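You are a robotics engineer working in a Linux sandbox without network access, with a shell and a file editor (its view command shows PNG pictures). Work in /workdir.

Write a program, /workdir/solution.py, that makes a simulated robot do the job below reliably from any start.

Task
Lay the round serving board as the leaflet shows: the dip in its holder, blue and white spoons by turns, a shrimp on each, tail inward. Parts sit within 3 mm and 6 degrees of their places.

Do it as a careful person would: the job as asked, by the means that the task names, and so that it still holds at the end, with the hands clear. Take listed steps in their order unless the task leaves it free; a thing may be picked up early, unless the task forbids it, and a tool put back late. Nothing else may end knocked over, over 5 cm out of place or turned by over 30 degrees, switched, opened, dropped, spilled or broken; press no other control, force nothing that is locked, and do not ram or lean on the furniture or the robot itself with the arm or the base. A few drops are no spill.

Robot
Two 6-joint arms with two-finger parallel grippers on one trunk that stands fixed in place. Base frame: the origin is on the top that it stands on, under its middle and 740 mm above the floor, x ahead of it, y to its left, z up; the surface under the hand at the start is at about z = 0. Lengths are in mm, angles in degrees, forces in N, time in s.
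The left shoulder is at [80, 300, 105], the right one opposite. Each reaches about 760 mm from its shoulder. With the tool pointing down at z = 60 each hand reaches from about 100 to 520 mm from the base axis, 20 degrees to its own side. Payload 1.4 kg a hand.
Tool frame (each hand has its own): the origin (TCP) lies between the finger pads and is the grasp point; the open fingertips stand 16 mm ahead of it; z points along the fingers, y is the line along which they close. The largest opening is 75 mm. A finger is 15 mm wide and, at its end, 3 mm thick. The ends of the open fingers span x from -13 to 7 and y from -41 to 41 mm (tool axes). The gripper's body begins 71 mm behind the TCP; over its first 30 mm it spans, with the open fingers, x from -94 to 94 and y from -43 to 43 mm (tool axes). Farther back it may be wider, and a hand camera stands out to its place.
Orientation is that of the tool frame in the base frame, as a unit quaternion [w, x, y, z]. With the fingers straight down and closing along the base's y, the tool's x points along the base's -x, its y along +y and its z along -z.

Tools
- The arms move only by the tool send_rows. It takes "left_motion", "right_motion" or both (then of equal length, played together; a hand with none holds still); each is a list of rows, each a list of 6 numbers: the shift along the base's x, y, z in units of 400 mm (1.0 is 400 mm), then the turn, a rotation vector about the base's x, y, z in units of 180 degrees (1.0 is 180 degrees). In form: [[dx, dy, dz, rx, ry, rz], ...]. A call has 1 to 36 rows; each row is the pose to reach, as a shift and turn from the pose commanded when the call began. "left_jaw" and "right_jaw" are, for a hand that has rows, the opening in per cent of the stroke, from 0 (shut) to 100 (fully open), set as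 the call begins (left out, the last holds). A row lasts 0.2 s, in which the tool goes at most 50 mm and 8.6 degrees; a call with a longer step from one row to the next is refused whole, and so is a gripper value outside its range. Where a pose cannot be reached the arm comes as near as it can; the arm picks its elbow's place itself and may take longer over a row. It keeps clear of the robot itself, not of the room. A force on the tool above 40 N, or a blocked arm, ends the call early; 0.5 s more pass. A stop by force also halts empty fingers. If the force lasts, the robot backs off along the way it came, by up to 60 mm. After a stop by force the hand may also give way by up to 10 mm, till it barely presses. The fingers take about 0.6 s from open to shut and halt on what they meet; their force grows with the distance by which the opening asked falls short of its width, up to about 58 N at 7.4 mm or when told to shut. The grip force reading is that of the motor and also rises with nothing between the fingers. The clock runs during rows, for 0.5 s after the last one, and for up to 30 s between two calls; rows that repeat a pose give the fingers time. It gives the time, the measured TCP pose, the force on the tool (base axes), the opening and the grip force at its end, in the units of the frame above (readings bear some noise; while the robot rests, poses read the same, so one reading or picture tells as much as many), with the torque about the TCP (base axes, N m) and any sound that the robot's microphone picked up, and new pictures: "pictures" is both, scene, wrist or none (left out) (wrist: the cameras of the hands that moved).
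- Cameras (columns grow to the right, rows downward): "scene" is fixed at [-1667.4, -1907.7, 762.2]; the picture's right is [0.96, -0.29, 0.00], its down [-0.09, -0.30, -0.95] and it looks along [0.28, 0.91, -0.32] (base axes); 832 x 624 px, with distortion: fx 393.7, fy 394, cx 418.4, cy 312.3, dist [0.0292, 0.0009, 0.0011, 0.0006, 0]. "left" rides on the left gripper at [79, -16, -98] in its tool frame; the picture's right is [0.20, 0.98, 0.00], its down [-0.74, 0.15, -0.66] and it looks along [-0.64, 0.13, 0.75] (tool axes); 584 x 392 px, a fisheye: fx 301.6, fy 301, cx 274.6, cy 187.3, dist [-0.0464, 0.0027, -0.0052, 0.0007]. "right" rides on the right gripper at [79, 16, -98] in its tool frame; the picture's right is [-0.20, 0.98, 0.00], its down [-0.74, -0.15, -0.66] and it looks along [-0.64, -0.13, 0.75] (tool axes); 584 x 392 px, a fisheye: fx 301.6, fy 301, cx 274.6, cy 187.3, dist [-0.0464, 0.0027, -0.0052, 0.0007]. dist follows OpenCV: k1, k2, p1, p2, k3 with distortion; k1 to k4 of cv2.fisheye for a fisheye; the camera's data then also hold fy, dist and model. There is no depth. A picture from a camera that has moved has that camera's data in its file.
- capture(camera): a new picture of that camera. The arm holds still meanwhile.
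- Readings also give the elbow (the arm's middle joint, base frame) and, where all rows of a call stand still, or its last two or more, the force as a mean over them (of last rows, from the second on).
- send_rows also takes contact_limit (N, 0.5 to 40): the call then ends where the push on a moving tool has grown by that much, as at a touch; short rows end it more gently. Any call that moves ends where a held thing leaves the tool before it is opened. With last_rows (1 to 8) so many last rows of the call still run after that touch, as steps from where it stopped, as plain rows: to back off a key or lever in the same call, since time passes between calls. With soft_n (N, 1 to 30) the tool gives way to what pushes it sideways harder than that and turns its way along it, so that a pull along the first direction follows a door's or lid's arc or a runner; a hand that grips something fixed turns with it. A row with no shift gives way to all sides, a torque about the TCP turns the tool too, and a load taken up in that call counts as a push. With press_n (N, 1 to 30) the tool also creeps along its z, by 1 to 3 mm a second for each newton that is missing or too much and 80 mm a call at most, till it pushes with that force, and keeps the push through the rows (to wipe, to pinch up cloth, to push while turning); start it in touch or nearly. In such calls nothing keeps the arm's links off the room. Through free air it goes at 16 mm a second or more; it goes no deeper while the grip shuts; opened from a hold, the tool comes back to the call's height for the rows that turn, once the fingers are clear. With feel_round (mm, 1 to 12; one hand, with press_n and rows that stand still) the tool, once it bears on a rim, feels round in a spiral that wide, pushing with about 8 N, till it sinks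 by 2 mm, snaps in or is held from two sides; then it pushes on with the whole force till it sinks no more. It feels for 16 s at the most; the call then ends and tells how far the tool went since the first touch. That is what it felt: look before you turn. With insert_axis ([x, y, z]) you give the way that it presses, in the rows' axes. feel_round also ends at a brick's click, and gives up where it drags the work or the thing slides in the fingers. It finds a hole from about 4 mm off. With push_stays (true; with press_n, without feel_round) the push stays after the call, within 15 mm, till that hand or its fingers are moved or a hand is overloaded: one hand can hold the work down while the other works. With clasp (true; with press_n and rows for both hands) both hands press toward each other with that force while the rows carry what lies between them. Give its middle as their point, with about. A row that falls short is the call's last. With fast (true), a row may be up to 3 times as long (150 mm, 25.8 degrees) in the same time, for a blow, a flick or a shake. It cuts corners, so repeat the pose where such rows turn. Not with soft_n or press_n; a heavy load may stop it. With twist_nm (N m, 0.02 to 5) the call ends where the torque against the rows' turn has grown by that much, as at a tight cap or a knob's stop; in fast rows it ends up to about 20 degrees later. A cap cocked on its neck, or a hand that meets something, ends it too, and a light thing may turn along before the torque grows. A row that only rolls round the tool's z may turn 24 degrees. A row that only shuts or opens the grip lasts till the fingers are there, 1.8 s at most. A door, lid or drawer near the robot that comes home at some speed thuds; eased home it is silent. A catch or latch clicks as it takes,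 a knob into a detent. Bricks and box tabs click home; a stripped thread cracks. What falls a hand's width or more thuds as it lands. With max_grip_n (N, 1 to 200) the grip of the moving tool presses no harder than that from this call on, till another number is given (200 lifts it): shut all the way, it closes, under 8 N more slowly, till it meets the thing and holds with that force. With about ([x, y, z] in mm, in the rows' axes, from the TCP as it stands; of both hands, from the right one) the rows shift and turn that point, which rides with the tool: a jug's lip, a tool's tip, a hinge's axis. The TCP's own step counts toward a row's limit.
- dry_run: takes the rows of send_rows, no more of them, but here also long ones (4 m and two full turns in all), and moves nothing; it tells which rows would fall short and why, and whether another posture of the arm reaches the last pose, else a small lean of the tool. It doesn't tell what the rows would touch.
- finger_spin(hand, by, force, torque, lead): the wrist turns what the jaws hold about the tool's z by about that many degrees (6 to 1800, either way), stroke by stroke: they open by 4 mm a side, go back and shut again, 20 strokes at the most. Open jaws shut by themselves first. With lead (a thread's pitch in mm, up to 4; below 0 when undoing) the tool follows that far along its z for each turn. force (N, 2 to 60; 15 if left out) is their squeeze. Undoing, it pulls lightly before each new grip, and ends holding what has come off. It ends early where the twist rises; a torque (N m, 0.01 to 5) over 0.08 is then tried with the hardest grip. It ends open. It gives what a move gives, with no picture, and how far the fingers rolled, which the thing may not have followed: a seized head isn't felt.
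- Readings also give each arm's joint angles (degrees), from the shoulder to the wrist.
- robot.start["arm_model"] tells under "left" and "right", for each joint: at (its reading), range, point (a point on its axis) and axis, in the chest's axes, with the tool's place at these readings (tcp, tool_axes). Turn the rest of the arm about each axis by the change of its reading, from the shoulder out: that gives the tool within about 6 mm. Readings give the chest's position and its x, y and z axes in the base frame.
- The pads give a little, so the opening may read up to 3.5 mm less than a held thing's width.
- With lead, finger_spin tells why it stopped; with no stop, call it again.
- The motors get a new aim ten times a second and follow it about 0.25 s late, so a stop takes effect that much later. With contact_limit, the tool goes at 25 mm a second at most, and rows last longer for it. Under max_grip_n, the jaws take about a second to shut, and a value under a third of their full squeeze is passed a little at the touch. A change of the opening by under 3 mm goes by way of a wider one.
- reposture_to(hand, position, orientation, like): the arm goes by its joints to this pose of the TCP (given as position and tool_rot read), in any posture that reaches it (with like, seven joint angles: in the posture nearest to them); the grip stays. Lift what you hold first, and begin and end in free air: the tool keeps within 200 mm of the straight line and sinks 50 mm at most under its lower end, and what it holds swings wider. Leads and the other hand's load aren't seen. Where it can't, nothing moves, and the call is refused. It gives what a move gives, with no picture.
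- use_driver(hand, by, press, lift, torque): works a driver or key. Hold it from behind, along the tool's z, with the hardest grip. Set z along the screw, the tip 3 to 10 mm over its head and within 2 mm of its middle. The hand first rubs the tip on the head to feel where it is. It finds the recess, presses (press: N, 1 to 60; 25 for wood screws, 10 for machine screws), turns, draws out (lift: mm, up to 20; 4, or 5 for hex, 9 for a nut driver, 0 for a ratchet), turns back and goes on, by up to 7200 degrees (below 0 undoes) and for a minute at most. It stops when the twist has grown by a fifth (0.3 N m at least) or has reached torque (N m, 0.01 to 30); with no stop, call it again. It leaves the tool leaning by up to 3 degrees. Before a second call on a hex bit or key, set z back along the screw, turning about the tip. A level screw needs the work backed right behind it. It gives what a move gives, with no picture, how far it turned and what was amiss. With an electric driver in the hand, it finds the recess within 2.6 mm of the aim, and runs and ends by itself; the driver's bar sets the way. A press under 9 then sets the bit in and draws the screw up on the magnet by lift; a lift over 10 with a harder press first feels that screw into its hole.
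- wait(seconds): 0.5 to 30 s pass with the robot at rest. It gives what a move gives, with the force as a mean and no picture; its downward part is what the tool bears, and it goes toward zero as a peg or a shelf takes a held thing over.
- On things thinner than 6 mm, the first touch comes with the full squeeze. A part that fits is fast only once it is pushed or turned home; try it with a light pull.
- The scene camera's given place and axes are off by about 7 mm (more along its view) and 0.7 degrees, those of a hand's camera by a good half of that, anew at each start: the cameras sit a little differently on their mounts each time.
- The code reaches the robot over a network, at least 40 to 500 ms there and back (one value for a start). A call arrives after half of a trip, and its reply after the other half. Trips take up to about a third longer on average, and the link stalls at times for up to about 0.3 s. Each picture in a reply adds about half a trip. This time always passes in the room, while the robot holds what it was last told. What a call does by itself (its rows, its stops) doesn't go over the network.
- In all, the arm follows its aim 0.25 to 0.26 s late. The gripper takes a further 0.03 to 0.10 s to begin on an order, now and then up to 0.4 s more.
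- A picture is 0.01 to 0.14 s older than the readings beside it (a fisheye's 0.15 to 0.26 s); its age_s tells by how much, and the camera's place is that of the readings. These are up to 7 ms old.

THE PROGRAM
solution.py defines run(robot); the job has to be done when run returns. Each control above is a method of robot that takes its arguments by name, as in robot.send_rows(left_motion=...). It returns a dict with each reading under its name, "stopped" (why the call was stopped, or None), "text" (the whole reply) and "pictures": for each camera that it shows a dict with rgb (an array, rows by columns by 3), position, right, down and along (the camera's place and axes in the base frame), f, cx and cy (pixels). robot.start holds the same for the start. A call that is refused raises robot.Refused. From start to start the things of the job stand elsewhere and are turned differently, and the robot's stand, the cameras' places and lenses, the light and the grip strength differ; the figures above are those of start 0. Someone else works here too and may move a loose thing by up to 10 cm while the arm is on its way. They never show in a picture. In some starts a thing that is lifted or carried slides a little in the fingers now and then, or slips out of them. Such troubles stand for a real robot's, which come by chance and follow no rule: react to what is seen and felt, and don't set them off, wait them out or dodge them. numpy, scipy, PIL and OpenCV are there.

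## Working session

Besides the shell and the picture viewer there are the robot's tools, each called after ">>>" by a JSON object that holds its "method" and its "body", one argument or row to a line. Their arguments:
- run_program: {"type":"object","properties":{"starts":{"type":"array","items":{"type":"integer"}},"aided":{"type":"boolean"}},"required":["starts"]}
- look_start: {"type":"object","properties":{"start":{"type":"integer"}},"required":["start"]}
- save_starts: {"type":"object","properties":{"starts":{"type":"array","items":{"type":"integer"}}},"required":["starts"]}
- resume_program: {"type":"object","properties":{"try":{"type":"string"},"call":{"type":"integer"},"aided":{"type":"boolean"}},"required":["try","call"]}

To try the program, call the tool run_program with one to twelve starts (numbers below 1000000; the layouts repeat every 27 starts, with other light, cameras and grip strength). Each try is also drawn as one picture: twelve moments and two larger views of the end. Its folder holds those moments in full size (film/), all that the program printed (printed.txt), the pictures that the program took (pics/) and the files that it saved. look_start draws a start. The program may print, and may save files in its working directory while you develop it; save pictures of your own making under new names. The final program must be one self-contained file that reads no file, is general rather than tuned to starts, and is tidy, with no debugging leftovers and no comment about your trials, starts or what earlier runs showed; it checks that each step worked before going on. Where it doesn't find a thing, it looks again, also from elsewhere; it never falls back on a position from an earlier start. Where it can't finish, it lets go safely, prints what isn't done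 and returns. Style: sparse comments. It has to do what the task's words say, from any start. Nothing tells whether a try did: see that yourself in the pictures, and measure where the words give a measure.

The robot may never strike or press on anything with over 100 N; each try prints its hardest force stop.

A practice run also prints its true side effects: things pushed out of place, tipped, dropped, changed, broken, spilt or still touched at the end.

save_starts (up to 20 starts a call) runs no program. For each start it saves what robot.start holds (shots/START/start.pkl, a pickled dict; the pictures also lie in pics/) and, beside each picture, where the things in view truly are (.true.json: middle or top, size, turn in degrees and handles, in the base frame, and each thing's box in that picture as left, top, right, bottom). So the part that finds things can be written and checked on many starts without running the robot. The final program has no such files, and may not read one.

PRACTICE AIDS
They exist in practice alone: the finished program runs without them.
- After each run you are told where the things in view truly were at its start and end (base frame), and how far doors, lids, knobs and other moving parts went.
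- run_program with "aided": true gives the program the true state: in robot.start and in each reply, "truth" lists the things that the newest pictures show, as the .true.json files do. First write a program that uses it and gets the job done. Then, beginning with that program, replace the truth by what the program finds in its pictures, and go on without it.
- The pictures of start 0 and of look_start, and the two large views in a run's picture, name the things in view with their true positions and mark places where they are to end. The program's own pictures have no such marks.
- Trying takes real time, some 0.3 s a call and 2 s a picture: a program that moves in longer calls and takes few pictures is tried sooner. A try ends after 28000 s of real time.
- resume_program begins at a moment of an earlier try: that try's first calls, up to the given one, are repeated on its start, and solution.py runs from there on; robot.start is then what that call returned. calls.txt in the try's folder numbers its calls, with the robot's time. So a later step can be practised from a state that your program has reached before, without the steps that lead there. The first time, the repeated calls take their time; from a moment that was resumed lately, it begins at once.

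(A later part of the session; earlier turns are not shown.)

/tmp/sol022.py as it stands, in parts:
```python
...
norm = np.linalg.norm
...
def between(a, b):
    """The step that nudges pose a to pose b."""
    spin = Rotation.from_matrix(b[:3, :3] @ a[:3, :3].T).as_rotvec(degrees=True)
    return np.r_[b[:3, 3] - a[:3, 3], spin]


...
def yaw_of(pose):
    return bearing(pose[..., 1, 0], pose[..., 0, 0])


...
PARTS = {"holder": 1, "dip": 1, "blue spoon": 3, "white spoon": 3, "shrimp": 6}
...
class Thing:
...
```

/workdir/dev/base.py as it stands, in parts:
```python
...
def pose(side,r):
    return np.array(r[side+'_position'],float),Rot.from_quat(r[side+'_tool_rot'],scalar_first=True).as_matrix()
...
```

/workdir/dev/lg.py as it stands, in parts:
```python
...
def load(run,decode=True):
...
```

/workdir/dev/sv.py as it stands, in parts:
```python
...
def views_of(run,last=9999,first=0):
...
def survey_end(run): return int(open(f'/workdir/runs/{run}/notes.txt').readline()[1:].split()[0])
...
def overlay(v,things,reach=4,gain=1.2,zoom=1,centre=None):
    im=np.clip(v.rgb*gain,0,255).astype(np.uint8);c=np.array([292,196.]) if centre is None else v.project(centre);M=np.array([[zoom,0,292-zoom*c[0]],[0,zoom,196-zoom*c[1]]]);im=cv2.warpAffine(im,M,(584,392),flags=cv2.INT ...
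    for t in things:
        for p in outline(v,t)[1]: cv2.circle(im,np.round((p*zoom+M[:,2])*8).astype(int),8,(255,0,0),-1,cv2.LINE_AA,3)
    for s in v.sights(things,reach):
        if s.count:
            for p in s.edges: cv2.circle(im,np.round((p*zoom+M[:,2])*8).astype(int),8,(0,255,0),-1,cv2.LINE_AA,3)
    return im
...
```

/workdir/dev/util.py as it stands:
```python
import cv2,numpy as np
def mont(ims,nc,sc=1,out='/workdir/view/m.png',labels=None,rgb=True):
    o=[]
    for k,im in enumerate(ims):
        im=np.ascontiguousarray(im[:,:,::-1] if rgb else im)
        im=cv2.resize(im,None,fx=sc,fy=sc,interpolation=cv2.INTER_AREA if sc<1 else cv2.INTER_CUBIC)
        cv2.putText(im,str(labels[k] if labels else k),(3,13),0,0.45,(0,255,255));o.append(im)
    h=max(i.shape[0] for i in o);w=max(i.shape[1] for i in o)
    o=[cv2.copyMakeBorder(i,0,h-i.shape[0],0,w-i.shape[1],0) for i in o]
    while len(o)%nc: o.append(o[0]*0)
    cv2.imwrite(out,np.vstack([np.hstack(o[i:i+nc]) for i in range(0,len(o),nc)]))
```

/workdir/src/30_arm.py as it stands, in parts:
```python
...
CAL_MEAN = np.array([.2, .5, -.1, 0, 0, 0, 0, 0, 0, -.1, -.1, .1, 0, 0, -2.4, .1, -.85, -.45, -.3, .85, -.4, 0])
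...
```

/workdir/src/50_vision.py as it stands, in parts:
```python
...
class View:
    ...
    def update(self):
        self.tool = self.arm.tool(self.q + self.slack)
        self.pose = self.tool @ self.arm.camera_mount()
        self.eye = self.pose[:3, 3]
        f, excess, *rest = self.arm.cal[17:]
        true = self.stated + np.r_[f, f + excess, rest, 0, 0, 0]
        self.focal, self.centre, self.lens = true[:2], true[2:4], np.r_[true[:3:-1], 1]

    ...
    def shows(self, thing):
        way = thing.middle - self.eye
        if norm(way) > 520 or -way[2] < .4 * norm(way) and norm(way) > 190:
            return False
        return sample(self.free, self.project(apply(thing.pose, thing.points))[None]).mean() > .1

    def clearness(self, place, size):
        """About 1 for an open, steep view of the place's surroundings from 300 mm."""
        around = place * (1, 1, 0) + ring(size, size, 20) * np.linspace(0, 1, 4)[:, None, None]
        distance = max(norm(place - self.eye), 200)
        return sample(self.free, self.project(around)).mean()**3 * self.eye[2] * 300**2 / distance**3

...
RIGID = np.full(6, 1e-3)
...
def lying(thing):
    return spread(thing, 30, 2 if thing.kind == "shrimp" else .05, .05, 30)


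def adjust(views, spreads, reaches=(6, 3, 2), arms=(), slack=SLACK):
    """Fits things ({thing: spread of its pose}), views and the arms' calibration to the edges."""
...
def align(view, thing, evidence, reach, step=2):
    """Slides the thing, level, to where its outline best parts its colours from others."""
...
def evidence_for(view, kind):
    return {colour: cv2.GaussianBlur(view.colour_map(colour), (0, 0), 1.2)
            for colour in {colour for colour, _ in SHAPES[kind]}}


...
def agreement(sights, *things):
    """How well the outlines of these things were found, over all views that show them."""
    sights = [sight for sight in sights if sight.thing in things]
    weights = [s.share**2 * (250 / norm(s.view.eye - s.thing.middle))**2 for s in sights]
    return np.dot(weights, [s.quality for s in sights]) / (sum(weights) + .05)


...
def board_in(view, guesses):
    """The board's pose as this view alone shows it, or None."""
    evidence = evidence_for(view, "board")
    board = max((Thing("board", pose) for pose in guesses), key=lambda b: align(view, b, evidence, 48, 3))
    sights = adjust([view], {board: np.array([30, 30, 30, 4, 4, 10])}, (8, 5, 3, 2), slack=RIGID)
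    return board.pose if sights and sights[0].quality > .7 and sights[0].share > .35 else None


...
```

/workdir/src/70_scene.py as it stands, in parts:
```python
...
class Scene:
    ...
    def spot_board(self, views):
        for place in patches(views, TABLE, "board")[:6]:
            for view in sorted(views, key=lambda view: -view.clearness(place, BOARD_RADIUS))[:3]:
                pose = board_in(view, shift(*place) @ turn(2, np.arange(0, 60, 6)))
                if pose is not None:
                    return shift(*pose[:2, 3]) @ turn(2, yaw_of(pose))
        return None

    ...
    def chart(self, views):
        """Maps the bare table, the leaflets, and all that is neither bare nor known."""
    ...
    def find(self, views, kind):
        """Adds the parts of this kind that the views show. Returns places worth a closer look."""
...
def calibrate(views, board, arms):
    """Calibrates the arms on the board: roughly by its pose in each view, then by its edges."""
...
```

View /workdir/view/m.png

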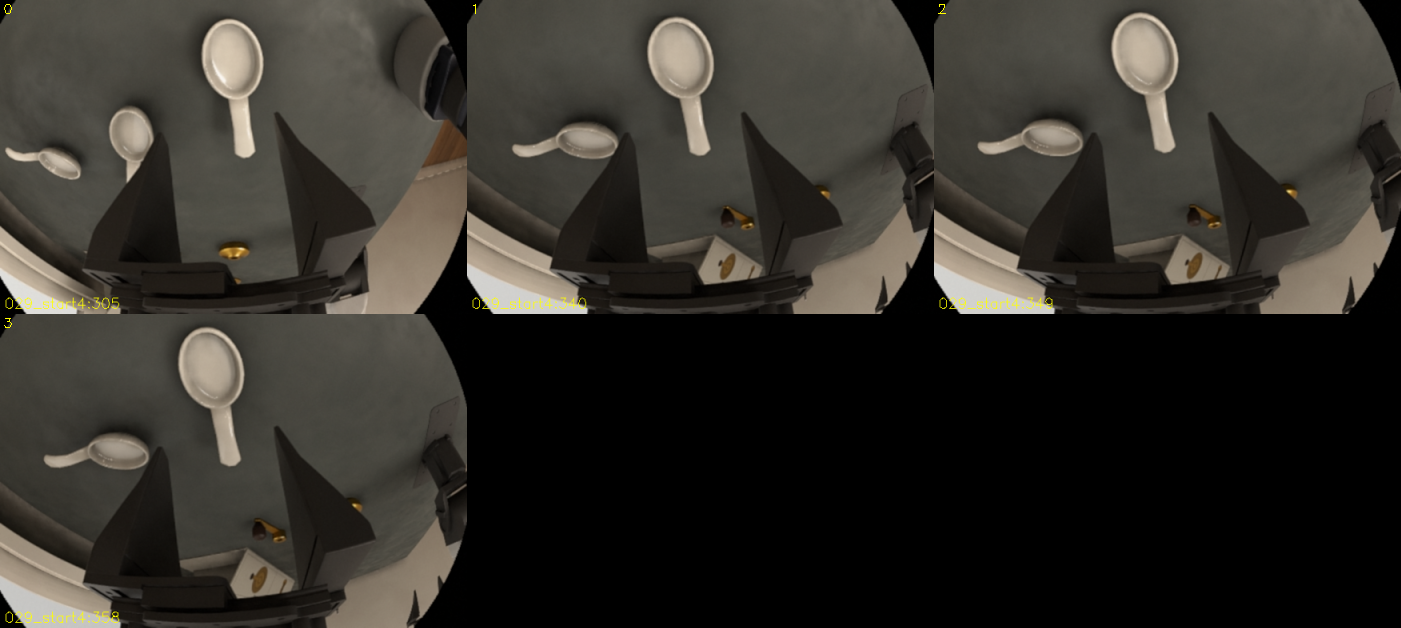

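```bash
cd /workdir/dev && head -24 ../runs/029_start4/notes.txt | sed 's/  */ /g' | cut -c1-220; cat sv.py; cat lg.py; python - <<'EOF'
from lg import *
L=load('029_start4',False);last={}
for i,(n,k,r) in enumerate(L[:70]):
    for t in r.get('truth') or []:
        if 'board' in t['name'] or 'leaf' in t['name']:
            s=(t['centre'],t['yaw'])
            if s!=last.get(t['name']): print(i,t['name'],s)
            last[t['name']]=s
EOF
```

```text
[64 273s] survey 46 views [(array([ 456., -388.]), 1.04), (array([436., 620.]), 0.92)]
[64 273s] left [ 1. 1.8 -0.3 -2.5 0.9 -4.2 -0.4 -0.3 -0.2 -0.2 0.1 0.2 -0.6 1.4 10. 0.4 -0.8 0.2 -0.1 1.3 -0.9 -0. ]
[64 273s] right [-0.7 0.1 -0.4 -0.7 -1.5 -2.7 0.3 0. -0. -0.1 0.1 0.1 1. -1.2 -2.4 0.2 -0.5 -0.4 -0.3 0.9 -0.8 -0. ]
[64 273s] board [ 267.7 -384.4 -0. ] 25.88 est-true [-0.3 -9.2 -1.1] yaw -1.1 tilt 0.0/0 z [0.0, 23.0]
[64 273s] dip [ 472.1 -655.4 0. ] 0.0 est-true [ -0.9 -13.4 0.2] yaw 0.0 tilt 0.0/0 z [0.0, 41.0]
[64 273s] blue spoon [284.9 -82.8 3. ] -86.74 est-true [-12. 24. 1.2] yaw 2.3 tilt 3.9/0 z [0.0, 34.0]
[64 273s] blue spoon [ 81.6 -117.4 -0. ] -35.24 est-true [ 9.3 0.1 -0. ] yaw -1.2 tilt 0.0/0 z [0.0, 34.0]
[64 273s] shrimp [ 218.9 -725.2 16.7] -33.24 est-true [ 1.3 -8.4 -0.3] yaw -1.2 tilt 0.1/0 z [4.0, 33.0]
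[64 273s] shrimp [ 68.3 -768.9 13.8] 119.7 est-true [-2.5 7.2 0.7] yaw -1.3 tilt 0.0/0 z [0.0, 29.0]
[64 273s] shrimp [ 248.3 -609.9 17.3] -93.18 est-true [ 8.4 -0.4 0.2] yaw -1.2 tilt 0.2/0 z [4.0, 33.0]
[64 273s] shrimp [ 280. -678.7 16.8] -130.36 est-true [ 8.5 4.4 -0.2] yaw -1.4 tilt 0.1/0 z [4.0, 33.0]
[64 273s] white spoon [453.6 90.6 -14.3] -31.77 est-true [ 16.5 20.5 -15.8] yaw 2.2 tilt 4.6/0 z [0.0, 34.0]
[64 273s] holder [484. -89.6 -0. ] -0.0 est-true [ 10. -12.6 0.3] yaw 0.0 tilt 0.0/0 z [0.0, 28.0]
[64 273s] blue spoon [ 359.8 -160.6 0. ] 80.36 est-true [-8.7 -9.7 0. ] yaw -0.6 tilt 0.0/0 z [0.0, 34.0]
[64 273s] white spoon [326.6 65.6 -0. ] 72.68 est-true [ 13.6 -12.8 -0. ] yaw 0.7 tilt 0.0/0 z [0.0, 34.0]
[64 273s] white spoon [228. 9.4 6.1] 92.88 est-true [ 10.3 -20.2 7.4] yaw 1.9 tilt 2.8/0 z [0.0, 34.0]
[64 273s] shrimp [ 328.3 -711.5 16.8] -122.32 est-true [ 9.7 3.3 -0.3] yaw -1.3 tilt 0.0/0 z [4.0, 33.0]
[64 273s] shrimp [ 253.2 -799.8 17. ] 143.64 est-true [-1.9 10.8 -0. ] yaw -1.4 tilt 0.0/0 z [4.0, 33.0]
[64 273s] fetch right [-0. 0. -0.] [-61.4 29.8 -1.5 62.5 0.9 33.8]
[67 294s] locate 1 0.9 [ 0.9 -0.8 -0.5 0. -0. -0.2] est-true [ 9.1 0.6 -0.3] yaw -1.4 tilt 0.2/0 z [4.0, 33.0]
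[69 297s] locate 2 0.89 [-0.7 -0.9 0. -0. -0.1 -0.2] est-true [10. -0. -0.3] yaw -1.5 tilt 0.1/0 z [4.0, 33.0]
[69 297s] miss 25 [ 2.1 0.1 -0.6 0. -0.2 -0. ]
[71 301s] locate 3 0.85 [0.2 0.3 0.1 0. 0. 0. ] est-true [ 9.6 0.2 -0.2] yaw -1.5 tilt 0.1/0 z [4.0, 33.0]
[71 301s] miss 0 [ 1.9 0.2 1.5 -0.1 -0.3 0. ]
"""scene of a logged run, with its saved calibration"""
from lg import *
G=source('[1-8]0*');globals().update(G);G['note']=lambda *a:0
class R: pass
def views_of(run,last=9999,first=0):
    L=load(run,False)[:last+1];r=R();r.start=L[0][2];r.Refused=Exception;S=Job(r);V={}
    for a,(c,m,g) in zip(S.arms,pickle.load(open(f'/workdir/runs/{run}/cal.pkl','rb'))): a.cal,a.mount,a.grey=c,m,g
    for i,(n,k,rep) in enumerate(L[1:],1):
        for a in S.arms:
            if a.side+'_motion' in k:
                P=links(a.aim)[3];rows=joints_for(np.array([nudge(P,np.array(x)*np.repeat([400,180],3)) for x in k[a.side+'_motion']]))
                a.read(rep,() if rep['stopped'] else rows);a.aim=a.q.copy() if rep['stopped'] else rows[-1]
        for a in S.arms:
            p=(rep.get('pictures') or {}).get(a.side)
            if p is not None and i>=first:
                v=View(a,{**p,'rgb':cv2.imdecode(p['rgb'],1)});v.mask(S.blocking(a));v.truth=rep.get('truth');v.i=i;V[i if i not in V else -i]=v
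    return S,V,L
def survey_end(run): return int(open(f'/workdir/runs/{run}/notes.txt').readline()[1:].split()[0])
def mosaic(views,area,h=0):
    tot=np.zeros(area.shape[:2]+(3,));W=np.zeros(area.shape[:2])
    for v in views:
        way=area+(0,0,h)-v.eye;near=(norm(way,axis=2)<560)&(-way[...,2]>.33*norm(way,axis=2));px=np.full(area.shape[:2]+(2,),-9.);px[near]=v.project(v.eye+way[near]);near&=sample(v.free,px)>.99
        w=near*(-way[...,2]*(300/norm(way,axis=2))**3/300)**2;tot+=w[...,None]*sample(v.rgb,px)/v.arm.grey*80;W+=w
    return np.clip(tot/(W[...,None]+1e-6),0,255).astype(np.uint8)
def overlay(v,things,reach=4,gain=1.2,zoom=1,centre=None):
    im=np.clip(v.rgb*gain,0,255).astype(np.uint8);c=np.array([292,196.]) if centre is None else v.project(centre);M=np.array([[zoom,0,292-zoom*c[0]],[0,zoom,196-zoom*c[1]]]);im=cv2.warpAffine(im,M,(584,392),flags=cv2.INTER_CUBIC)
    for t in things:
        for p in outline(v,t)[1]: cv2.circle(im,np.round((p*zoom+M[:,2])*8).astype(int),8,(255,0,0),-1,cv2.LINE_AA,3)
    for s in v.sights(things,reach):
        if s.count:
            for p in s.edges: cv2.circle(im,np.round((p*zoom+M[:,2])*8).astype(int),8,(0,255,0),-1,cv2.LINE_AA,3)
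    return im
KIND={'board':'board','blue tasting':'blue spoon','white tasting':'white spoon','shrimp':'shrimp','holder':'holder','dip cup':'dip'}
def kind_of(t): return next((v for k,v in KIND.items() if k in t['name']),None)
def true_thing(t):
    k=kind_of(t);z=t['foot_top_z'][0]+REST_HEIGHT.get(k,0)
    return Thing(k,shift(*t['centre'][:2],z)@turn(2,t['yaw'])@shift({'shrimp':14.5,'blue spoon':-25.5,'white spoon':-25.5}.get(k,0)))
def gauge_of(run,L):
    """true frame -> my frame, from the survey's notes"""
    import re
    T=[true_thing(t) for n,k,r in L[:survey_end(run)] for t in r['truth'] if kind_of(t)];A=[];B=[]
    for l in open(f'/workdir/runs/{run}/notes.txt'):
        m=re.match(r'\[\d+ \d+s\]    ([a-z ]+) \[([^\]]*)\]',l)
        if m:
            p=np.array(m[2].split(),float)[:2];c=[t.pose[:2,3] for t in T if t.kind==m[1]]
            if c: A.append(min(c,key=lambda x:norm(x-p)));B.append(p)
    M=cv2.estimateAffinePartial2D(np.array(A),np.array(B),ransacReprojThreshold=4)[0];c=np.mean(A,0)
    return shift(*(M@np.r_[c,1]))@turn(2,bearing(M[1,0],M[0,0]))@shift(*-c)
def nearest_true(v,kind,W):
    T=[true_thing(t) for t in v.truth if kind_of(t)==kind]
    for t in T: t.pose=W@t.pose
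    return min(T,key=lambda t:norm(t.pose[:3,3]-v.tool[:3,3]))
import pickle,cv2,numpy as np,glob,sys,time
sys.path.insert(0,'/workdir/dev')
from util import mont
np.set_printoptions(precision=2,suppress=True,linewidth=200)
def load(run,decode=True):
    L=[];f=open(f'/workdir/runs/{run}/log.pkl','rb')
    while True:
        try: n,k,r=pickle.load(f)
        except Exception: break
        if decode:
            for p in (r.get('pictures') or {}).values(): p['rgb']=cv2.imdecode(p['rgb'],1)
        L.append((n,k,r))
    return L
def source(pat='*'):
    g={}
    for f in sorted(glob.glob(f'/workdir/src/{pat}.py')): exec(compile(open(f).read(),f,'exec'),g)
    return g
0 round serving board ([264.0, -376.0, 12.0], -93.0)
6 leaflet ([543.0, -372.0, 133.0], -89.0)
```

```bash
cd /workdir && cat src/50_vision.py
```

```text
# Pictures

# Lower bounds, upper bounds and their softness, for log brightness, log red/green and
# log green/blue, all taken against the colour of the table.
COLOURS = {
    "table": ((-.9, -.08, -.1), (.35, .1, .12), (.2, .06, .06)),
    "black": ((-9, -.5, -.5), (-.25, .5, .5), (.2, .1, .1)),
    "wood": ((.12, .14, .2), (9, .48, .7), (.3, .1, .15)),
    "white": ((.2, -.12, -.15), (9, .2, .17), (.7, .1, .1)),
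    "shaded": ((-1, -.15, -.2), (9, .36, .36), (.2, .1, .1)),
    "china": ((.48, -.12, -.15), (9, .16, .15), (.8, .1, .1)),
    "blue": ((-9, -9, -9), (9, .1, -.22), (.2, .1, .3)),
    "copper": ((-9, .42, 0), (9, 9, 9), (.2, .66, .1)),
    "lip": ((-9, -9, -9), (9, .72, 9), (.2, .6, .1)),
    "crust": ((-9, .22, .48), (9, .62, 9), (.2, .1, .4)),
    "flesh": ((-.9, .17, 0), (9, .6, .33), (.5, .1, .1)),
    "tail": ((-1.6, .56, 0), (9, 9, .85), (.2, .3, .1)),
    "red": ((-.2, .56, 0), (9, 9, .85), (.2, .3, .1)),
}


def tones(rgb):
    r, g, b = np.moveaxis(np.log(rgb + .08), -1, 0)
    return np.stack([(r + g) / 2 - .08, r - g, g - b], -1)


def likeness(tone, bounds):
    inside = np.minimum(tone - bounds[..., 0, :], bounds[..., 1, :] - tone) / bounds[..., 2, :]
    return np.clip(inside.min(-1) + .5, 0, 1)


def sample(image, pixels):
    return cv2.remap(image, pixels.astype(np.float32), None, cv2.INTER_LINEAR)


class View:
    """A picture from an arm's camera. Its slack is what the joints were off when it was taken."""

    def __init__(self, arm, picture):
        self.arm, self.q, self.opening = arm, arm.q + arm.play, arm.opening
        self.rgb = cv2.GaussianBlur(picture["rgb"].astype(np.float32), (0, 0), .6)
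        self.stated = np.r_[[picture[key] for key in ("f", "fy", "cx", "cy")], picture["dist"]]
        self.slack = np.zeros(6)
        self.free = np.ones(self.rgb.shape[:2], np.float32)
        self.update()
        self.slope = np.stack([between(self.pose, arm.tool(self.q, cal) @ arm.camera_mount(cal))
                               for cal in arm.cal + .01 * np.eye(17, len(arm.cal))], 1) / .01

    def update(self):
        self.tool = self.arm.tool(self.q + self.slack)
        self.pose = self.tool @ self.arm.camera_mount()
        self.eye = self.pose[:3, 3]
        f, excess, *rest = self.arm.cal[17:]
        true = self.stated + np.r_[f, f + excess, rest, 0, 0, 0]
        self.focal, self.centre, self.lens = true[:2], true[2:4], np.r_[true[:3:-1], 1]

    def project(self, points):
        v = (points - self.eye) @ self.pose[:3, :3]
        across = np.hypot(v[..., 0], v[..., 1]) + 1e-9
        angle = np.minimum(np.arctan2(across, v[..., 2]), 1.6)
        scale = angle * np.polyval(self.lens, angle**2) / across
        return v[..., :2] * scale[..., None] * self.focal + self.centre

    def hit(self, pixels, height):
        """Where the rays through these pixels meet a level plane."""
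        m = (pixels - self.centre) / self.focal
        angle = bent = norm(m, axis=-1, keepdims=True) + 1e-9
        for _ in range(6):
            angle = bent / np.polyval(self.lens, np.minimum(angle, 1.6)**2)
        ray = np.concatenate([m * np.sin(angle) / bent, np.cos(angle)], -1) @ self.pose[:3, :3].T
        return self.eye + ray * (height - self.eye[2]) / np.minimum(ray[..., 2:], -.02)

    def paint(self, image, thing, value):
        for _, points in thing.shape:
            pixels = self.project(apply(thing.pose, points))
            cv2.fillConvexPoly(image, cv2.convexHull(np.round(pixels).astype(np.int32)), value)

    def mask(self, balls=()):
        """Marks what the lens's edge, the own hand and these balls hide."""
        free = np.zeros(self.rgb.shape[:2], np.uint8)
        cv2.circle(free, np.round(self.centre).astype(int), 300, 1, -1)
        body = [("black", corners([-60, 7], [y, y + 15], [-71, -95])) for y in range(-60, 60, 15)]
        self.paint(free, Thing("hand", self.tool, finger_shape(self.opening) + body), 0)
        for centres, radii in balls:
            ahead = unit(centres - self.eye) @ self.pose[:3, 2] > .3
            sizes = 1.15 * self.focal[0] * radii / norm(centres - self.eye, axis=1)
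            for pixel, size in zip(self.project(centres[ahead]), sizes[ahead]):
                cv2.circle(free, np.round(pixel).astype(int), int(size), 0, -1)
        self.free = cv2.erode(free, np.ones((5, 5)), borderValue=0).astype(np.float32)

    def hide(self, thing):
        self.paint(self.free, thing, 0)
        self.free = cv2.erode(self.free, np.ones((3, 3)))

    def shows(self, thing):
        way = thing.middle - self.eye
        if norm(way) > 520 or -way[2] < .4 * norm(way) and norm(way) > 190:
            return False
        return sample(self.free, self.project(apply(thing.pose, thing.points))[None]).mean() > .1

    def clearness(self, place, size):
        """About 1 for an open, steep view of the place's surroundings from 300 mm."""
        around = place * (1, 1, 0) + ring(size, size, 20) * np.linspace(0, 1, 4)[:, None, None]
        distance = max(norm(place - self.eye), 200)
        return sample(self.free, self.project(around)).mean()**3 * self.eye[2] * 300**2 / distance**3

    def sights(self, things, reach):
        """Sights of the things in view, of which the higher hide the lower."""
        sights, open_to = [], np.ones_like(self.free)
        for thing in sorted(filter(self.shows, things), key=lambda thing: -thing.middle[2]):
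            sights.append(Sight(self, thing, reach, self.free * cv2.erode(open_to, np.ones((3, 3)))))
            self.paint(open_to, thing, 0)
        return sights

    def colour_map(self, colour):
        tone = tones(self.rgb / self.arm.grey)
        return likeness(tone, np.float32(COLOURS[colour])) * self.free


def outline(view, thing, count=110):
    """Points on the outline and inner rims: pixels, outward normals, colour bounds, which are inner."""
    points = apply(thing.pose, thing.points)
    ahead = unit(points.mean(0) - view.eye)
    right = unit(np.cross(view.pose[:3, 1], ahead))
    plane = np.stack([right, np.cross(ahead, right)])
    flat = view.focal[0] * (points - view.eye) @ plane.T / ((points - view.eye) @ ahead)[:, None]
    hulls, begin = [], 0
    for _, piece in thing.shape:
        part = flat[begin:begin + len(piece)].astype(np.float32)
        hulls.append(begin + cv2.convexHull(part, returnPoints=False)[:, 0])
        begin += len(piece)
    sizes = [len(hull) for hull in hulls]
    a, b = np.concatenate(hulls), np.concatenate([np.roll(hull, -1) for hull in hulls])
    side = flat[b] - flat[a]
    out = unit(side[:, ::-1] * (1, -1))
    run = np.r_[0, np.cumsum(norm(side, axis=1) + 1e-9)]
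    count = min(count * min(len(hulls), 1.5), run[-1] / 2)
    at = np.interp(np.arange(.5, count - .1) * run[-1] / count, run, np.arange(len(run)))
    k, part = at.astype(int), at[:, None] % 1
    beyond = (flat[a[k]] + part * side[k] + .7 * out[k]) @ out.T - (out * flat[a]).sum(1)
    bare = np.maximum.reduceat(beyond, np.cumsum([0] + sizes[:-1]), axis=1).min(1) > 0
    k, part = k[bare], part[bare]
    points = points[a[k]] * (1 - part) + points[b[k]] * part
    along = side[k] @ plane
    bounds = np.repeat([COLOURS[colour] for colour, _ in thing.shape], sizes, 0)[k]
    outer = len(points)
    if thing.kind in RIMS:
        colour, rims = RIMS[thing.kind]
        points = np.vstack([points, apply(thing.pose, rims[:, :3])])
        along = np.vstack([along, rims[:, 3:] @ thing.pose[:3, :3].T])
        bounds = np.vstack([bounds, np.broadcast_to(COLOURS[colour], (len(rims), 3, 3))])
    pixels = view.project(points)
    normals = unit((view.project(points + .1 * unit(along)) - pixels)[:, ::-1] * (1, -1))
    keep = points[:, 2] > thing.hidden_below
    return points[keep], pixels[keep], normals[keep], bounds[keep], np.flatnonzero(keep) >= outer


class Sight:
    """The edges that a view shows within reach (pixels) of a thing's outline."""

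    def __init__(self, view, thing, reach, free):
        self.view, self.thing = view, thing
        points, pixels, normals, bounds, inner = outline(view, thing)
        self.share = self.quality = self.count = 0
        if not len(points):
            return
        steps = np.arange(-reach - 4, reach + 4.1, .5)
        strips = pixels[:, None] + normals[:, None] * steps[:, None]
        rgb = sample(view.rgb, strips) / view.arm.grey
        free = sample(free, strips) > .99
        tone = tones(rgb)
        like = gaussian_filter1d(likeness(tone, bounds[:, None]), 1.2, axis=1)
        fall = like[:, 3:-13] - like[:, 13:-3]
        if thing.shape[0][0] == "white" and norm(thing.middle - view.eye) < SHADE:
            # Under the hand, white may be darker than what lies behind it.
            within, beyond = (gaussian_filter1d(tone, 1.2, axis=1)[:, k:k - 16] for k in (4, 12))
            step = np.minimum(1.6 * norm(within - beyond, axis=2), .5)
            fall = np.maximum(fall, likeness(within, np.array(COLOURS["shaded"])) * step)
        fall *= free[:, 4:-12] & free[:, 12:-4]
        change = norm(gaussian_filter1d(rgb, 1.2, axis=1, order=1), axis=2)
        peak = (change[:, 8:-8] >= change[:, 7:-9]) & (change[:, 8:-8] > change[:, 9:-7])
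        score = np.where(peak & (fall > .22), fall * np.sqrt(change[:, 8:-8]), 0)
        j = score.argmax(1) + 8
        before, top, after = (change[np.arange(len(j)), j + d] for d in (-1, 0, 1))
        offset = steps[j] + .25 * (before - after) / np.minimum(before - 2 * top + after, -1e-9)
        middle = len(steps) // 2
        seen = free[:, middle - 4:middle + 5].all(1)
        found = seen & (score.max(1) > 0)
        pixels_per_mm = view.focal[0] / norm(points - view.eye, axis=1)
        noise = np.hypot(.3, ROUGHNESS.get(thing.kind, .25) * pixels_per_mm)
        telling = ~inner | (thing.kind == "board")
        self.share, self.count = seen[telling].sum() / max(telling.sum(), 1), found.sum()
        self.quality = (found & (abs(offset) < 1 + 1.5 * noise))[telling].sum() / max(seen[telling].sum(), 12)
        wall = ((view.project(points - (0, 0, 2.5)) - pixels) * normals).sum(1) * inner * (thing.kind != "holder")
        noise = norm([noise, np.maximum(wall, 0), .1 / (top + .01)], axis=0)
        self.points = apply(inv(thing.pose), points[found])
        self.normals, self.noise = normals[found], np.hypot(noise[found], (reach - 2) / 3)
        self.edges = (pixels + normals * offset[:, None])[found]

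    def equations(self, origin):
        """Weighted misses, and their slopes for a nudge about the origin and for the calibration."""
        view, points = self.view, apply(self.thing.pose, self.points)
        probes = view.project(points + .01 * np.eye(4, 3, -1)[:, None])
        miss = ((probes - self.edges) * self.normals).sum(-1)
        push, miss = (miss[1:] - miss[0]).T / .01, miss[0]
        by_thing, by_eye = (np.c_[push, np.radians(np.cross(points - o, push))] for o in (origin, view.eye))
        ray = (probes[0] - view.centre) / view.focal
        wider = (ray * self.normals).sum(1)
        by_lens = np.c_[wider, ray[:, 1] * self.normals[:, 1], self.normals, wider * (ray**2).sum(1) * view.focal[0]]
        independent = min(1, (100 if self.thing.kind == "board" else 25) / self.count)
        weight = np.sqrt(independent / (self.noise**2 + .5 * miss**2))
        rows = weight[:, None] * np.c_[miss, by_thing, -by_eye @ view.slope, by_lens]
        if self.thing.kind in PARTS:
            # Light and blur swell or shrink an outline as a whole; that says little of distance.
            swell = SWELL * weight
            rows -= np.outer(unit(swell), unit(swell) @ rows) * (1 - 1 / np.hypot(1, norm(swell)))
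        return rows[:, 0], rows[:, 1:7], rows[:, 7:]


SWELL, SHADE = .6, 190
ROUGHNESS = {"board": .05, "shrimp": .6}
SLACK = np.array([.12, .08, .08, .12, .12, .12])
RIGID = np.full(6, 1e-3)


def spread(thing, across, height, tilt, yaw):
    """How far a thing's pose may be off: along, across and up, and turned about these."""
    roll = tilt * (4 if thing.kind == "shrimp" else 1)
    return np.array([across, across, height, roll, tilt, .01 if thing.kind in ROUND else yaw])


def lying(thing):
    return spread(thing, 30, 2 if thing.kind == "shrimp" else .05, .05, 30)


def adjust(views, spreads, reaches=(6, 3, 2), arms=(), slack=SLACK):
    """Fits things ({thing: spread of its pose}), views and the arms' calibration to the edges."""
    sigma = {**spreads, **{view: slack for view in views}, **{arm: CAL_SPREAD for arm in arms}}
    ends = np.cumsum([len(s) for s in sigma.values()])
    index = {key: np.arange(end - len(sigma[key]), end) for key, end in zip(sigma, ends)}
    prior = np.concatenate(list(sigma.values()))**-2.0
    x = np.concatenate([np.zeros(6 * len(spreads))] + [view.slack for view in views]
                       + [arm.cal - CAL_MEAN for arm in arms])
    guess = {thing: thing.pose for thing in spreads}
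    axes = {thing: np.kron(np.eye(2), turn(2, yaw_of(thing.pose))[:3, :3]) for thing in spreads}
    carrier = {rider: thing for thing in spreads for rider in thing.riders} | {thing: thing for thing in spreads}
    for reach in reaches:
        sights = [sight for view in views for sight in view.sights(carrier, reach)]
        for _ in range(2):
            normal, pull = np.diag(prior), prior * x
            for sight in sights:
                if sight.count < 10 or reach < 3 and sight.quality < .3:
                    continue
                view, thing = sight.view, carrier[sight.thing]
                miss, by_thing, by_cal = sight.equations(thing.pose[:3, 3])
                at = np.r_[index[thing], index[view], index.get(view.arm, [])].astype(int)
                slope = np.c_[by_thing @ axes[thing], by_cal[:, :6], by_cal][:, :len(at)]
                normal[np.ix_(at, at)] += slope.T @ slope
                pull[at] += slope.T @ miss
            x = x - np.linalg.solve(normal, pull)
            for thing in spreads:
                thing.move(nudge(guess[thing], axes[thing] @ x[index[thing]]))
            for arm in arms:
                arm.cal = CAL_MEAN + x[index[arm]]
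            for view in views:
                view.slack = x[index[view]]
                view.update()
    return sights


def track(views, thing, home, spread, reaches=(8, 4, 2)):
    """Fits a resting thing to views from one descent, and puts it where the newest sees it."""
    view = views[-1]
    thing.move(home)
    sights = adjust(views[:-1][:2] + [view], {thing: spread}, reaches)
    thing.move(view.arm.tool(view.q) @ inv(view.tool) @ thing.pose)
    return [sight for sight in sights if sight.view is view]


def align(view, thing, evidence, reach, step=2):
    """Slides the thing, level, to where its outline best parts its colours from others."""
    _, pixels, normals, bounds, inner = outline(view, thing, 40)
    if thing.kind in PARTS:
        pixels, normals, bounds = pixels[~inner], normals[~inner], bounds[~inner]
    grid = np.arange(-reach, reach + 1, step)
    moves = corners(grid, grid, [0])[:, None, :2]
    score = np.zeros(len(moves))
    for colour, image in evidence.items():
        own = (bounds == COLOURS[colour]).all((1, 2))
        if own.any():
            within, beyond = (sample(image, moves + pixels[own] + d * normals[own]) for d in (-3, 3))
            score += (within * (sample(view.free, moves + pixels[own] + 3 * normals[own]) - beyond)).sum(1)
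    middle = thing.middle
    spot = view.hit(view.project(middle) + moves[score.argmax(), 0], middle[2])
    thing.pose = shift(*(spot - middle)) @ thing.pose
    return score.max() / max(len(pixels), 1)


def evidence_for(view, kind):
    return {colour: cv2.GaussianBlur(view.colour_map(colour), (0, 0), 1.2)
            for colour in {colour for colour, _ in SHAPES[kind]}}


CELL = 4.0


def cells(x0, x1, y0, y1):
    return np.stack(np.meshgrid(np.arange(x0, x1, CELL), np.arange(y0, y1, CELL), [0.0], indexing="ij"), -1)[:, :, 0]


TABLE = cells(-160, 720, -1020, 1020)


def top_view(views, area, colour, height):
    """How much the views show this colour over the cells: on average, and at the most."""
    total, weights, most = np.zeros((3,) + area.shape[:2])
    for view in views:
        way = area + (0, 0, height) - view.eye
        near = (norm(way, axis=2) < 560) & (-way[..., 2] > .33 * norm(way, axis=2))
        pixels = np.full(area.shape[:2] + (2,), -9.0)
        pixels[near] = view.project(view.eye + way[near])
        near &= sample(view.free, pixels) > .99
        like = likeness(tones(sample(view.rgb, pixels)[near] / view.arm.grey), np.array(COLOURS[colour]))
        weight = -way[near, 2] * (300 / norm(way[near], axis=1))**3 / 300
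        total[near] += weight * like
        weights[near] += weight
        most[near] = np.maximum(most[near], like)
    return total / (weights + .02), most


# The colour by which a thing is first noticed, the height where it shows and half its width.
PATCHES = {
    "board": ("wood", 23, 120), "holder": ("copper", 22, 28), "dip": ("red", 36, 18),
    "blue spoon": ("blue", 16, 24), "white spoon": ("china", 16, 24), "shrimp": ("crust", 16, 16),
}


def patches(views, area, kind):
    """Places where the thing's colour stands out, the clearest first."""
    colour, height, size = PATCHES[kind]
    mean, _ = top_view(views, area, colour, height)
    inner, outer = (cv2.GaussianBlur(mean, (0, 0), f * size / CELL) for f in (.5, 1.3))
    contrast = inner - outer
    peaks = (contrast >= cv2.dilate(contrast, np.ones((9, 9)))) & (contrast > .08)
    return area[peaks][np.argsort(-contrast[peaks])]


def agreement(sights, *things):
    """How well the outlines of these things were found, over all views that show them."""
    sights = [sight for sight in sights if sight.thing in things]
    weights = [s.share**2 * (250 / norm(s.view.eye - s.thing.middle))**2 for s in sights]
    return np.dot(weights, [s.quality for s in sights]) / (sum(weights) + .05)


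def try_out(views, thing, spread, reaches=(6, 3, 2)):
    """Fits one thing, leaving the views as they are. Returns its agreement."""
    return agreement(adjust([copy.copy(view) for view in views], {thing: spread}, reaches), thing, *thing.riders)


def turn_over(views, shrimp):
    """Tries a shrimp on each of its ten flat sides, both ways round. Returns the best agreement."""
    known, fits = shrimp.pose, []
    for heading, roll in itertools.product((0, 180), range(-144, 181, 36)):
        shrimp.pose = known @ turn(0, -roll_of(known)) @ turn(2, heading) @ turn(0, roll)
        odd = abs(roll) / 2400 + .03 * (norm(between(known, shrimp.pose)[3:]) > 20)
        fits.append((try_out(views, shrimp, spread(shrimp, 8, 2, 1, 8), (8, 4, 2)), odd, shrimp.pose))
    score, _, shrimp.pose = max(fits, key=lambda fit: fit[0] - fit[1])
    return score


def recognise(views, kind, place):
    """The best fit of a part of this kind near the place, and its agreement."""
    views = sorted(views, key=lambda view: -view.clearness(place, 2 * PATCHES[kind][2]))[:6]
    evidence = evidence_for(views[0], kind)
    trials = [Thing(kind, shift(*place) @ shift(z=REST_HEIGHT.get(kind, 0)) @ turn(2, heading))
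              for heading in ([0] if kind in ROUND else range(0, 360, 15))]
    reach = 2 * int(2600 / max(norm(place - views[0].eye), 150))
    scores = np.array([align(views[0], trial, evidence, reach) for trial in trials])
    scores[(scores < np.roll(scores, 1)) | (scores < np.roll(scores, -1))] = 0
    trials = [trials[k] for k in np.argsort(-scores)[:3] if scores[k] > max(.1, .6 * scores.max())]
    best, most = None, 0
    # On the table a part is taken to lie flat, unless it fits much better leaning.
    for rise, trial in itertools.product((-6, 6) if place[2] else (None, 0, 12), trials):
        if rise is not None and most > .75:
            break
        thing = copy.copy(trial)
        ray = views[0].eye - thing.middle
        thing.pose = shift(*ray / ray[2] * (rise or 0)) @ thing.pose
        align(views[0], thing, evidence, 6, 1)
        try_out(views[:1], thing, lying(thing), (8, 4))
        if rise is None:
            score = try_out(views, thing, lying(thing))
        else:
            score = try_out(views, thing, spread(thing, 30, 10, 12, 30), (12, 8, 5, 3, 2)) - .1
        if score > most:
            best, most = thing, score
        if kind == "shrimp" and .4 < score < .86 and views[0].clearness(place, 30) > .7:
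            thing = copy.copy(thing)
            turn_over(views[:3], thing)
            score = try_out(views, thing, spread(thing, 8, 2, 1, 8)) - (.08 if rise is None else .14)
            if score > most:
                best, most = thing, score
    return best, most


def board_in(view, guesses):
    """The board's pose as this view alone shows it, or None."""
    evidence = evidence_for(view, "board")
    board = max((Thing("board", pose) for pose in guesses), key=lambda b: align(view, b, evidence, 48, 3))
    sights = adjust([view], {board: np.array([30, 30, 30, 4, 4, 10])}, (8, 5, 3, 2), slack=RIGID)
    return board.pose if sights and sights[0].quality > .7 and sights[0].share > .35 else None


def find_leaflets(bare, views):
    """Leaflets, from their long, straight front edges on the table."""
    white = cv2.GaussianBlur(top_view(views, TABLE, "white", 0)[0], (0, 0), .8)
    before, behind = np.roll(white, 1, 0), np.roll(white, -1, 0)
    edge = np.sqrt(np.clip((behind - np.maximum(before, .25)) / .25, 0, 1.3)) * (np.roll(bare, 3, 0) > .5)
    window, headings, scores = cells(-80, 81, -260, 261), np.arange(-12, 13), []
    for heading in headings:
        x, y, _ = np.moveaxis(window @ turn(2, heading)[:3, :3], -1, 0)
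        line = np.maximum(1 - abs(x) / CELL, 0) * CELL / 420
        scores.append(cv2.filter2D(edge - bare * (edge < .4), -1, line * (abs(y) < 210))
                      - cv2.filter2D(edge, -1, line * (abs(y) > 210)))
    best, leaflets = np.max(scores, 0) * (abs(TABLE[..., 0] - 480) < 200), []
    while best.max() > .25:
        at = np.unravel_index(best.argmax(), best.shape)
        leaflets.append(Thing("leaflet", shift(*TABLE[at]) @ turn(2, headings[np.argmax(scores, 0)[at]])))
        leaflets[-1].score = best.max()
        best[norm((TABLE - TABLE[at]) * (1.5, 1, 1), axis=2) < 420] = 0
    return leaflets
```

```bash
cd /workdir/dev && cat > c1.py <<'EOF'
from sv import *
run=sys.argv[1]
S,V,L=views_of(run,survey_end(run))
print([(v.i,v.arm.side[0]) for v in V.values()])
saved=[a.cal for a in S.arms]
for a in S.arms: a.cal=CAL_MEAN.copy()
views=list(V.values())
for v in views: v.update()
S.chart(views[:22])
S.board=Thing('board',S.spot_board(views[:22]));print(S.board.pose[:3,3],yaw_of(S.board.pose))
n=int(sys.argv[2]);views=views[:n]
for v in views:
    if v.shows(S.board):
        p=board_in(v,[S.board.pose]);print(v.i,v.arm.side,None if p is None else between(S.board.pose,p).round(1),'%.2f'%v.clearness(S.board.middle,135))
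def show(w): print(w,*[a.cal[[0,1,2,3,4,5,12,13,14,15,16]].round(1) for a in S.arms],sep='\n  ')
calibrate(views,S.board,S.arms);show('cal')
for _ in range(2):
    for kind in PARTS: S.find(views,kind)
    print([(p.kind[0],*p.pose[:3,3].round().astype(int).tolist()) for p in S.parts])
    s=adjust(views,{t:lying(t) for t in [S.board,*S.parts]},arms=S.arms);show('adj')
    for a in S.arms: print(a.side,[round(float(agreement([x for x in s if x.view.arm is a],t)),2) for t in [S.board,*S.parts]])
EOF
python c1.py 029_start4 38; for r in ../runs/*_start4 ../runs/*_start31; do grep -h -m2 " left \[\| right \[" $r/notes.txt 2>/dev/null | sed 's/  */ /g' | cut -c1-150; done | tail -6
```

```text
[(1, 'l'), (1, 'r'), (2, 'l'), (2, 'r'), (3, 'l'), (3, 'r'), (4, 'l'), (4, 'r'), (5, 'l'), (5, 'r'), (6, 'l'), (6, 'r'), (7, 'l'), (7, 'r'), (8, 'l'), (8, 'r'), (9, 'l'), (9, 'r'), (10, 'l'), (10, 'r'), (11, 'l'), (11, 'r'), (14, 'l'), (16, 'l'), (18, 'l'), (20, 'l'), (22, 'l'), (24, 'l'), (26, 'l'), (28, 'l'), (31, 'r'), (33, 'r'), (35, 'r'), (37, 'r'), (39, 'r'), (41, 'r'), (43, 'r'), (45, 'r'), (47, 'r'), (49, 'r'), (52, 'l'), (54, 'l'), (57, 'r'), (59, 'r'), (62, 'l'), (64, 'l')]
[ 270.3  -371.94    0.  ] 24.26409834941365
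1 right [-12.2   2.6  -2.    1.    0.9  -0. ] 0.71
2 right [-0.   0.   0.2  2.1 -0.5  0. ] 0.76
3 right [ 8.9 -3.4  6.   2.  -1.5  0. ] 0.29
4 right None 0.01
5 right None 0.00
6 right None 0.03
9 right None 0.00
10 right None 0.01
11 right None 0.45
14 left None 0.34
16 left None 0.45
18 left None 0.36
20 left None 0.35
22 left None 0.42
24 left None 0.44
26 left None 0.60
28 left None 0.34
31 right [ 5.   2.2  4.5  2.8 -0.9  0.3] 0.70
33 right [ 0.3  2.6  0.1  2.7 -0.7  0.3] 0.75
35 right [ 3.2  4.1  3.7  2.6 -0.3  0.1] 0.82
37 right [-1.5  6.5  1.9  2.5  0.1  0.2] 0.89
39 right [-10.    2.7  -2.2   1.3   0.6  -0.3] 0.81
41 right [-9.5  1.3 -4.4  0.9 -0.2  0.4] 0.68
43 right [-7.9  1.4 -4.   1.7  0.3  0.5] 0.70
45 right [-7.9  3.6 -3.   2.   0.3  0.1] 0.81
cal
  [ 0.2  0.5 -0.1  0.   0.   0.   0.   0.  -2.4  0.1 -0.8]
  [ 0.2  0.2 -0.2 -0.8 -1.5 -2.7  0.   0.  -1.4  0.1 -0.6]
[('d', 477, -648, 0), ('b', 285, -77, 3), ('b', 78, -116, 0), ('s', 225, -723, 16), ('s', 75, -768, 14), ('s', 252, -606, 17), ('s', 285, -675, 16)]
adj
  [ 0.2  0.5  0.  -0.7  2.6 -4.6  0.2 -0.  -0.7  0.2 -1. ]
  [ 0.2  0.2 -0.1 -0.8 -1.4 -2.7  0.1 -0.  -1.3  0.1 -0.6]
left [0.07, 0.0, 0.58, 0.03, 0.0, 0.0, 0.11, 0.0]
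right [0.98, 0.65, 0.06, 0.82, 0.79, 0.66, 0.84, 0.79]
[('d', 477, -648, 0), ('b', 282, -74, 3), ('b', 78, -116, 0), ('s', 225, -722, 16), ('s', 74, -768, 14), ('s', 252, -606, 17), ('s', 285, -674, 17)]
adj
  [ 0.2  0.9 -0.2 -1.9  2.1 -3.8 -0.3  0.1  1.7  0.4 -1.3]
  [ 0.2  0.2 -0.1 -0.8 -1.4 -2.7  0.  -0.  -1.3  0.1 -0.6]
left [0.04, 0.0, 0.8, 0.01, 0.0, 0.0, 0.11, 0.0]
right [0.98, 0.65, 0.05, 0.83, 0.8, 0.67, 0.84, 0.8]
[45 107s] left [-0. 0.6 -0.2 -3.9 -0.1 -3.8 -0.1 -0. 0.4 -0.2 -0.1 0.1 -6.8 0.3 -1.8 0.2 -1. -0.4 -0.5 0.9 0.7 -0. ]
[45 107s] right [ 0.2 0.3 -0.1 -0.9 -1.5 -2.7 -0.1 -0.1 -0.2 -0.1 -0. 0.1 5.7 -0.3 -1.4 -0.2 -0.8 0. -0.2 0.9 0.1 -0. ]
[64 273s] left [ 1. 1.8 -0.3 -2.5 0.9 -4.2 -0.4 -0.3 -0.2 -0.2 0.1 0.2 -0.6 1.4 10. 0.4 -0.8 0.2 -0.1 1.3 -0.9 -0. ]
[64 273s] right [-0.7 0.1 -0.4 -0.7 -1.5 -2.7 0.3 0. -0. -0.1 0.1 0.1 1. -1.2 -2.4 0.2 -0.5 -0.4 -0.3 0.9 -0.8 -0. ]
[53 157s] left [-0.2 0.9 -0.7 -3.4 -0.2 -3.6 -0.3 0.5 1.2 -0. 0.1 -0.1 -4.9 0.1 -1.9 0.5 -1.1 -0.5 -0.7 1.1 -0.3 -0. ]
[53 157s] right [-0. 0.2 -0.8 -0.3 -1.5 -2.7 0.3 0.4 0.7 -0.2 -0.4 -0. 5. -0.2 -4.7 0. -0.6 -0.3 -0.2 0.8 -0.2 -0. ]
```

```bash
cd /workdir/dev && cat > c2.py <<'EOF'
from sv import *
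run=sys.argv[1]
S,V,L=views_of(run,survey_end(run))
for a in S.arms: a.cal=CAL_MEAN.copy()
views=list(V.values())
for v in views: v.update()
S.board=Thing('board',S.spot_board(views[:22]));ims=[]
for v in views[22:30]:
    b=Thing('board',S.board.pose);a=align(v,b,evidence_for(v,'board'),48,3);p=b.pose
    s=adjust([v], {b: np.array([30, 30, 30, 4, 4, 10])}, (8, 5, 3, 2), slack=RIGID)
    print(v.i,'%.2f'%a,between(S.board.pose,p).round(),between(S.board.pose,b.pose).round(1),[(round(float(x.quality),2),round(float(x.share),2)) for x in s],norm(v.eye-b.middle).round(),v.eye[2].round())
    ims.append(overlay(v,[b]))
from util import mont
cv2.imwrite('/workdir/view/m.png',cv2.resize(np.vstack([np.hstack(ims[:3]),np.hstack(ims[3:6])]),None,fx=.85,fy=.85)[...,::-1])
EOF
python c2.py 029_start4
```

```text
14 0.83 [-9. 34.  0.  0.  0.  0.] [-8.6 34.1  0.   0.   0.   0. ] [(0.0, 0.0)] 377.0 253.0
16 0.47 [-10.  34.   0.   0.   0.   0.] [-10.1  33.9   0.    0.    0.    0. ] [(0.28, 0.99)] 309.0 205.0
18 0.49 [-11.  27.   0.   0.   0.   0.] [-11.4  27.3   0.    0.    0.    0. ] [(0.0, 0.0)] 334.0 240.0
20 0.52 [-5. 47. -0.  0.  0.  0.] [-4.7 47.4 -0.   0.   0.   0. ] [(0.0, 0.19)] 341.0 224.0
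22 0.64 [ 7. 42.  0.  0.  0.  0.] [ 6.5 41.8  0.   0.   0.   0. ] [(0.25, 0.38)] 306.0 206.0
24 0.85 [ 6. 32. -0.  0.  0.  0.] [ 5.6 32.  -0.   0.   0.   0. ] [(0.08, 1.0)] 311.0 214.0
26 0.73 [ 8. 26.  0.  0.  0.  0.] [  5.8  13.1 -10.9   0.3  -0.1  -0.8] [(0.4, 0.86)] 317.0 265.0
28 0.79 [ 3. 35.  0.  0.  0.  0.] [ 3.3 35.   0.   0.   0.   0. ] [(0.0, 0.0)] 379.0 269.0
```

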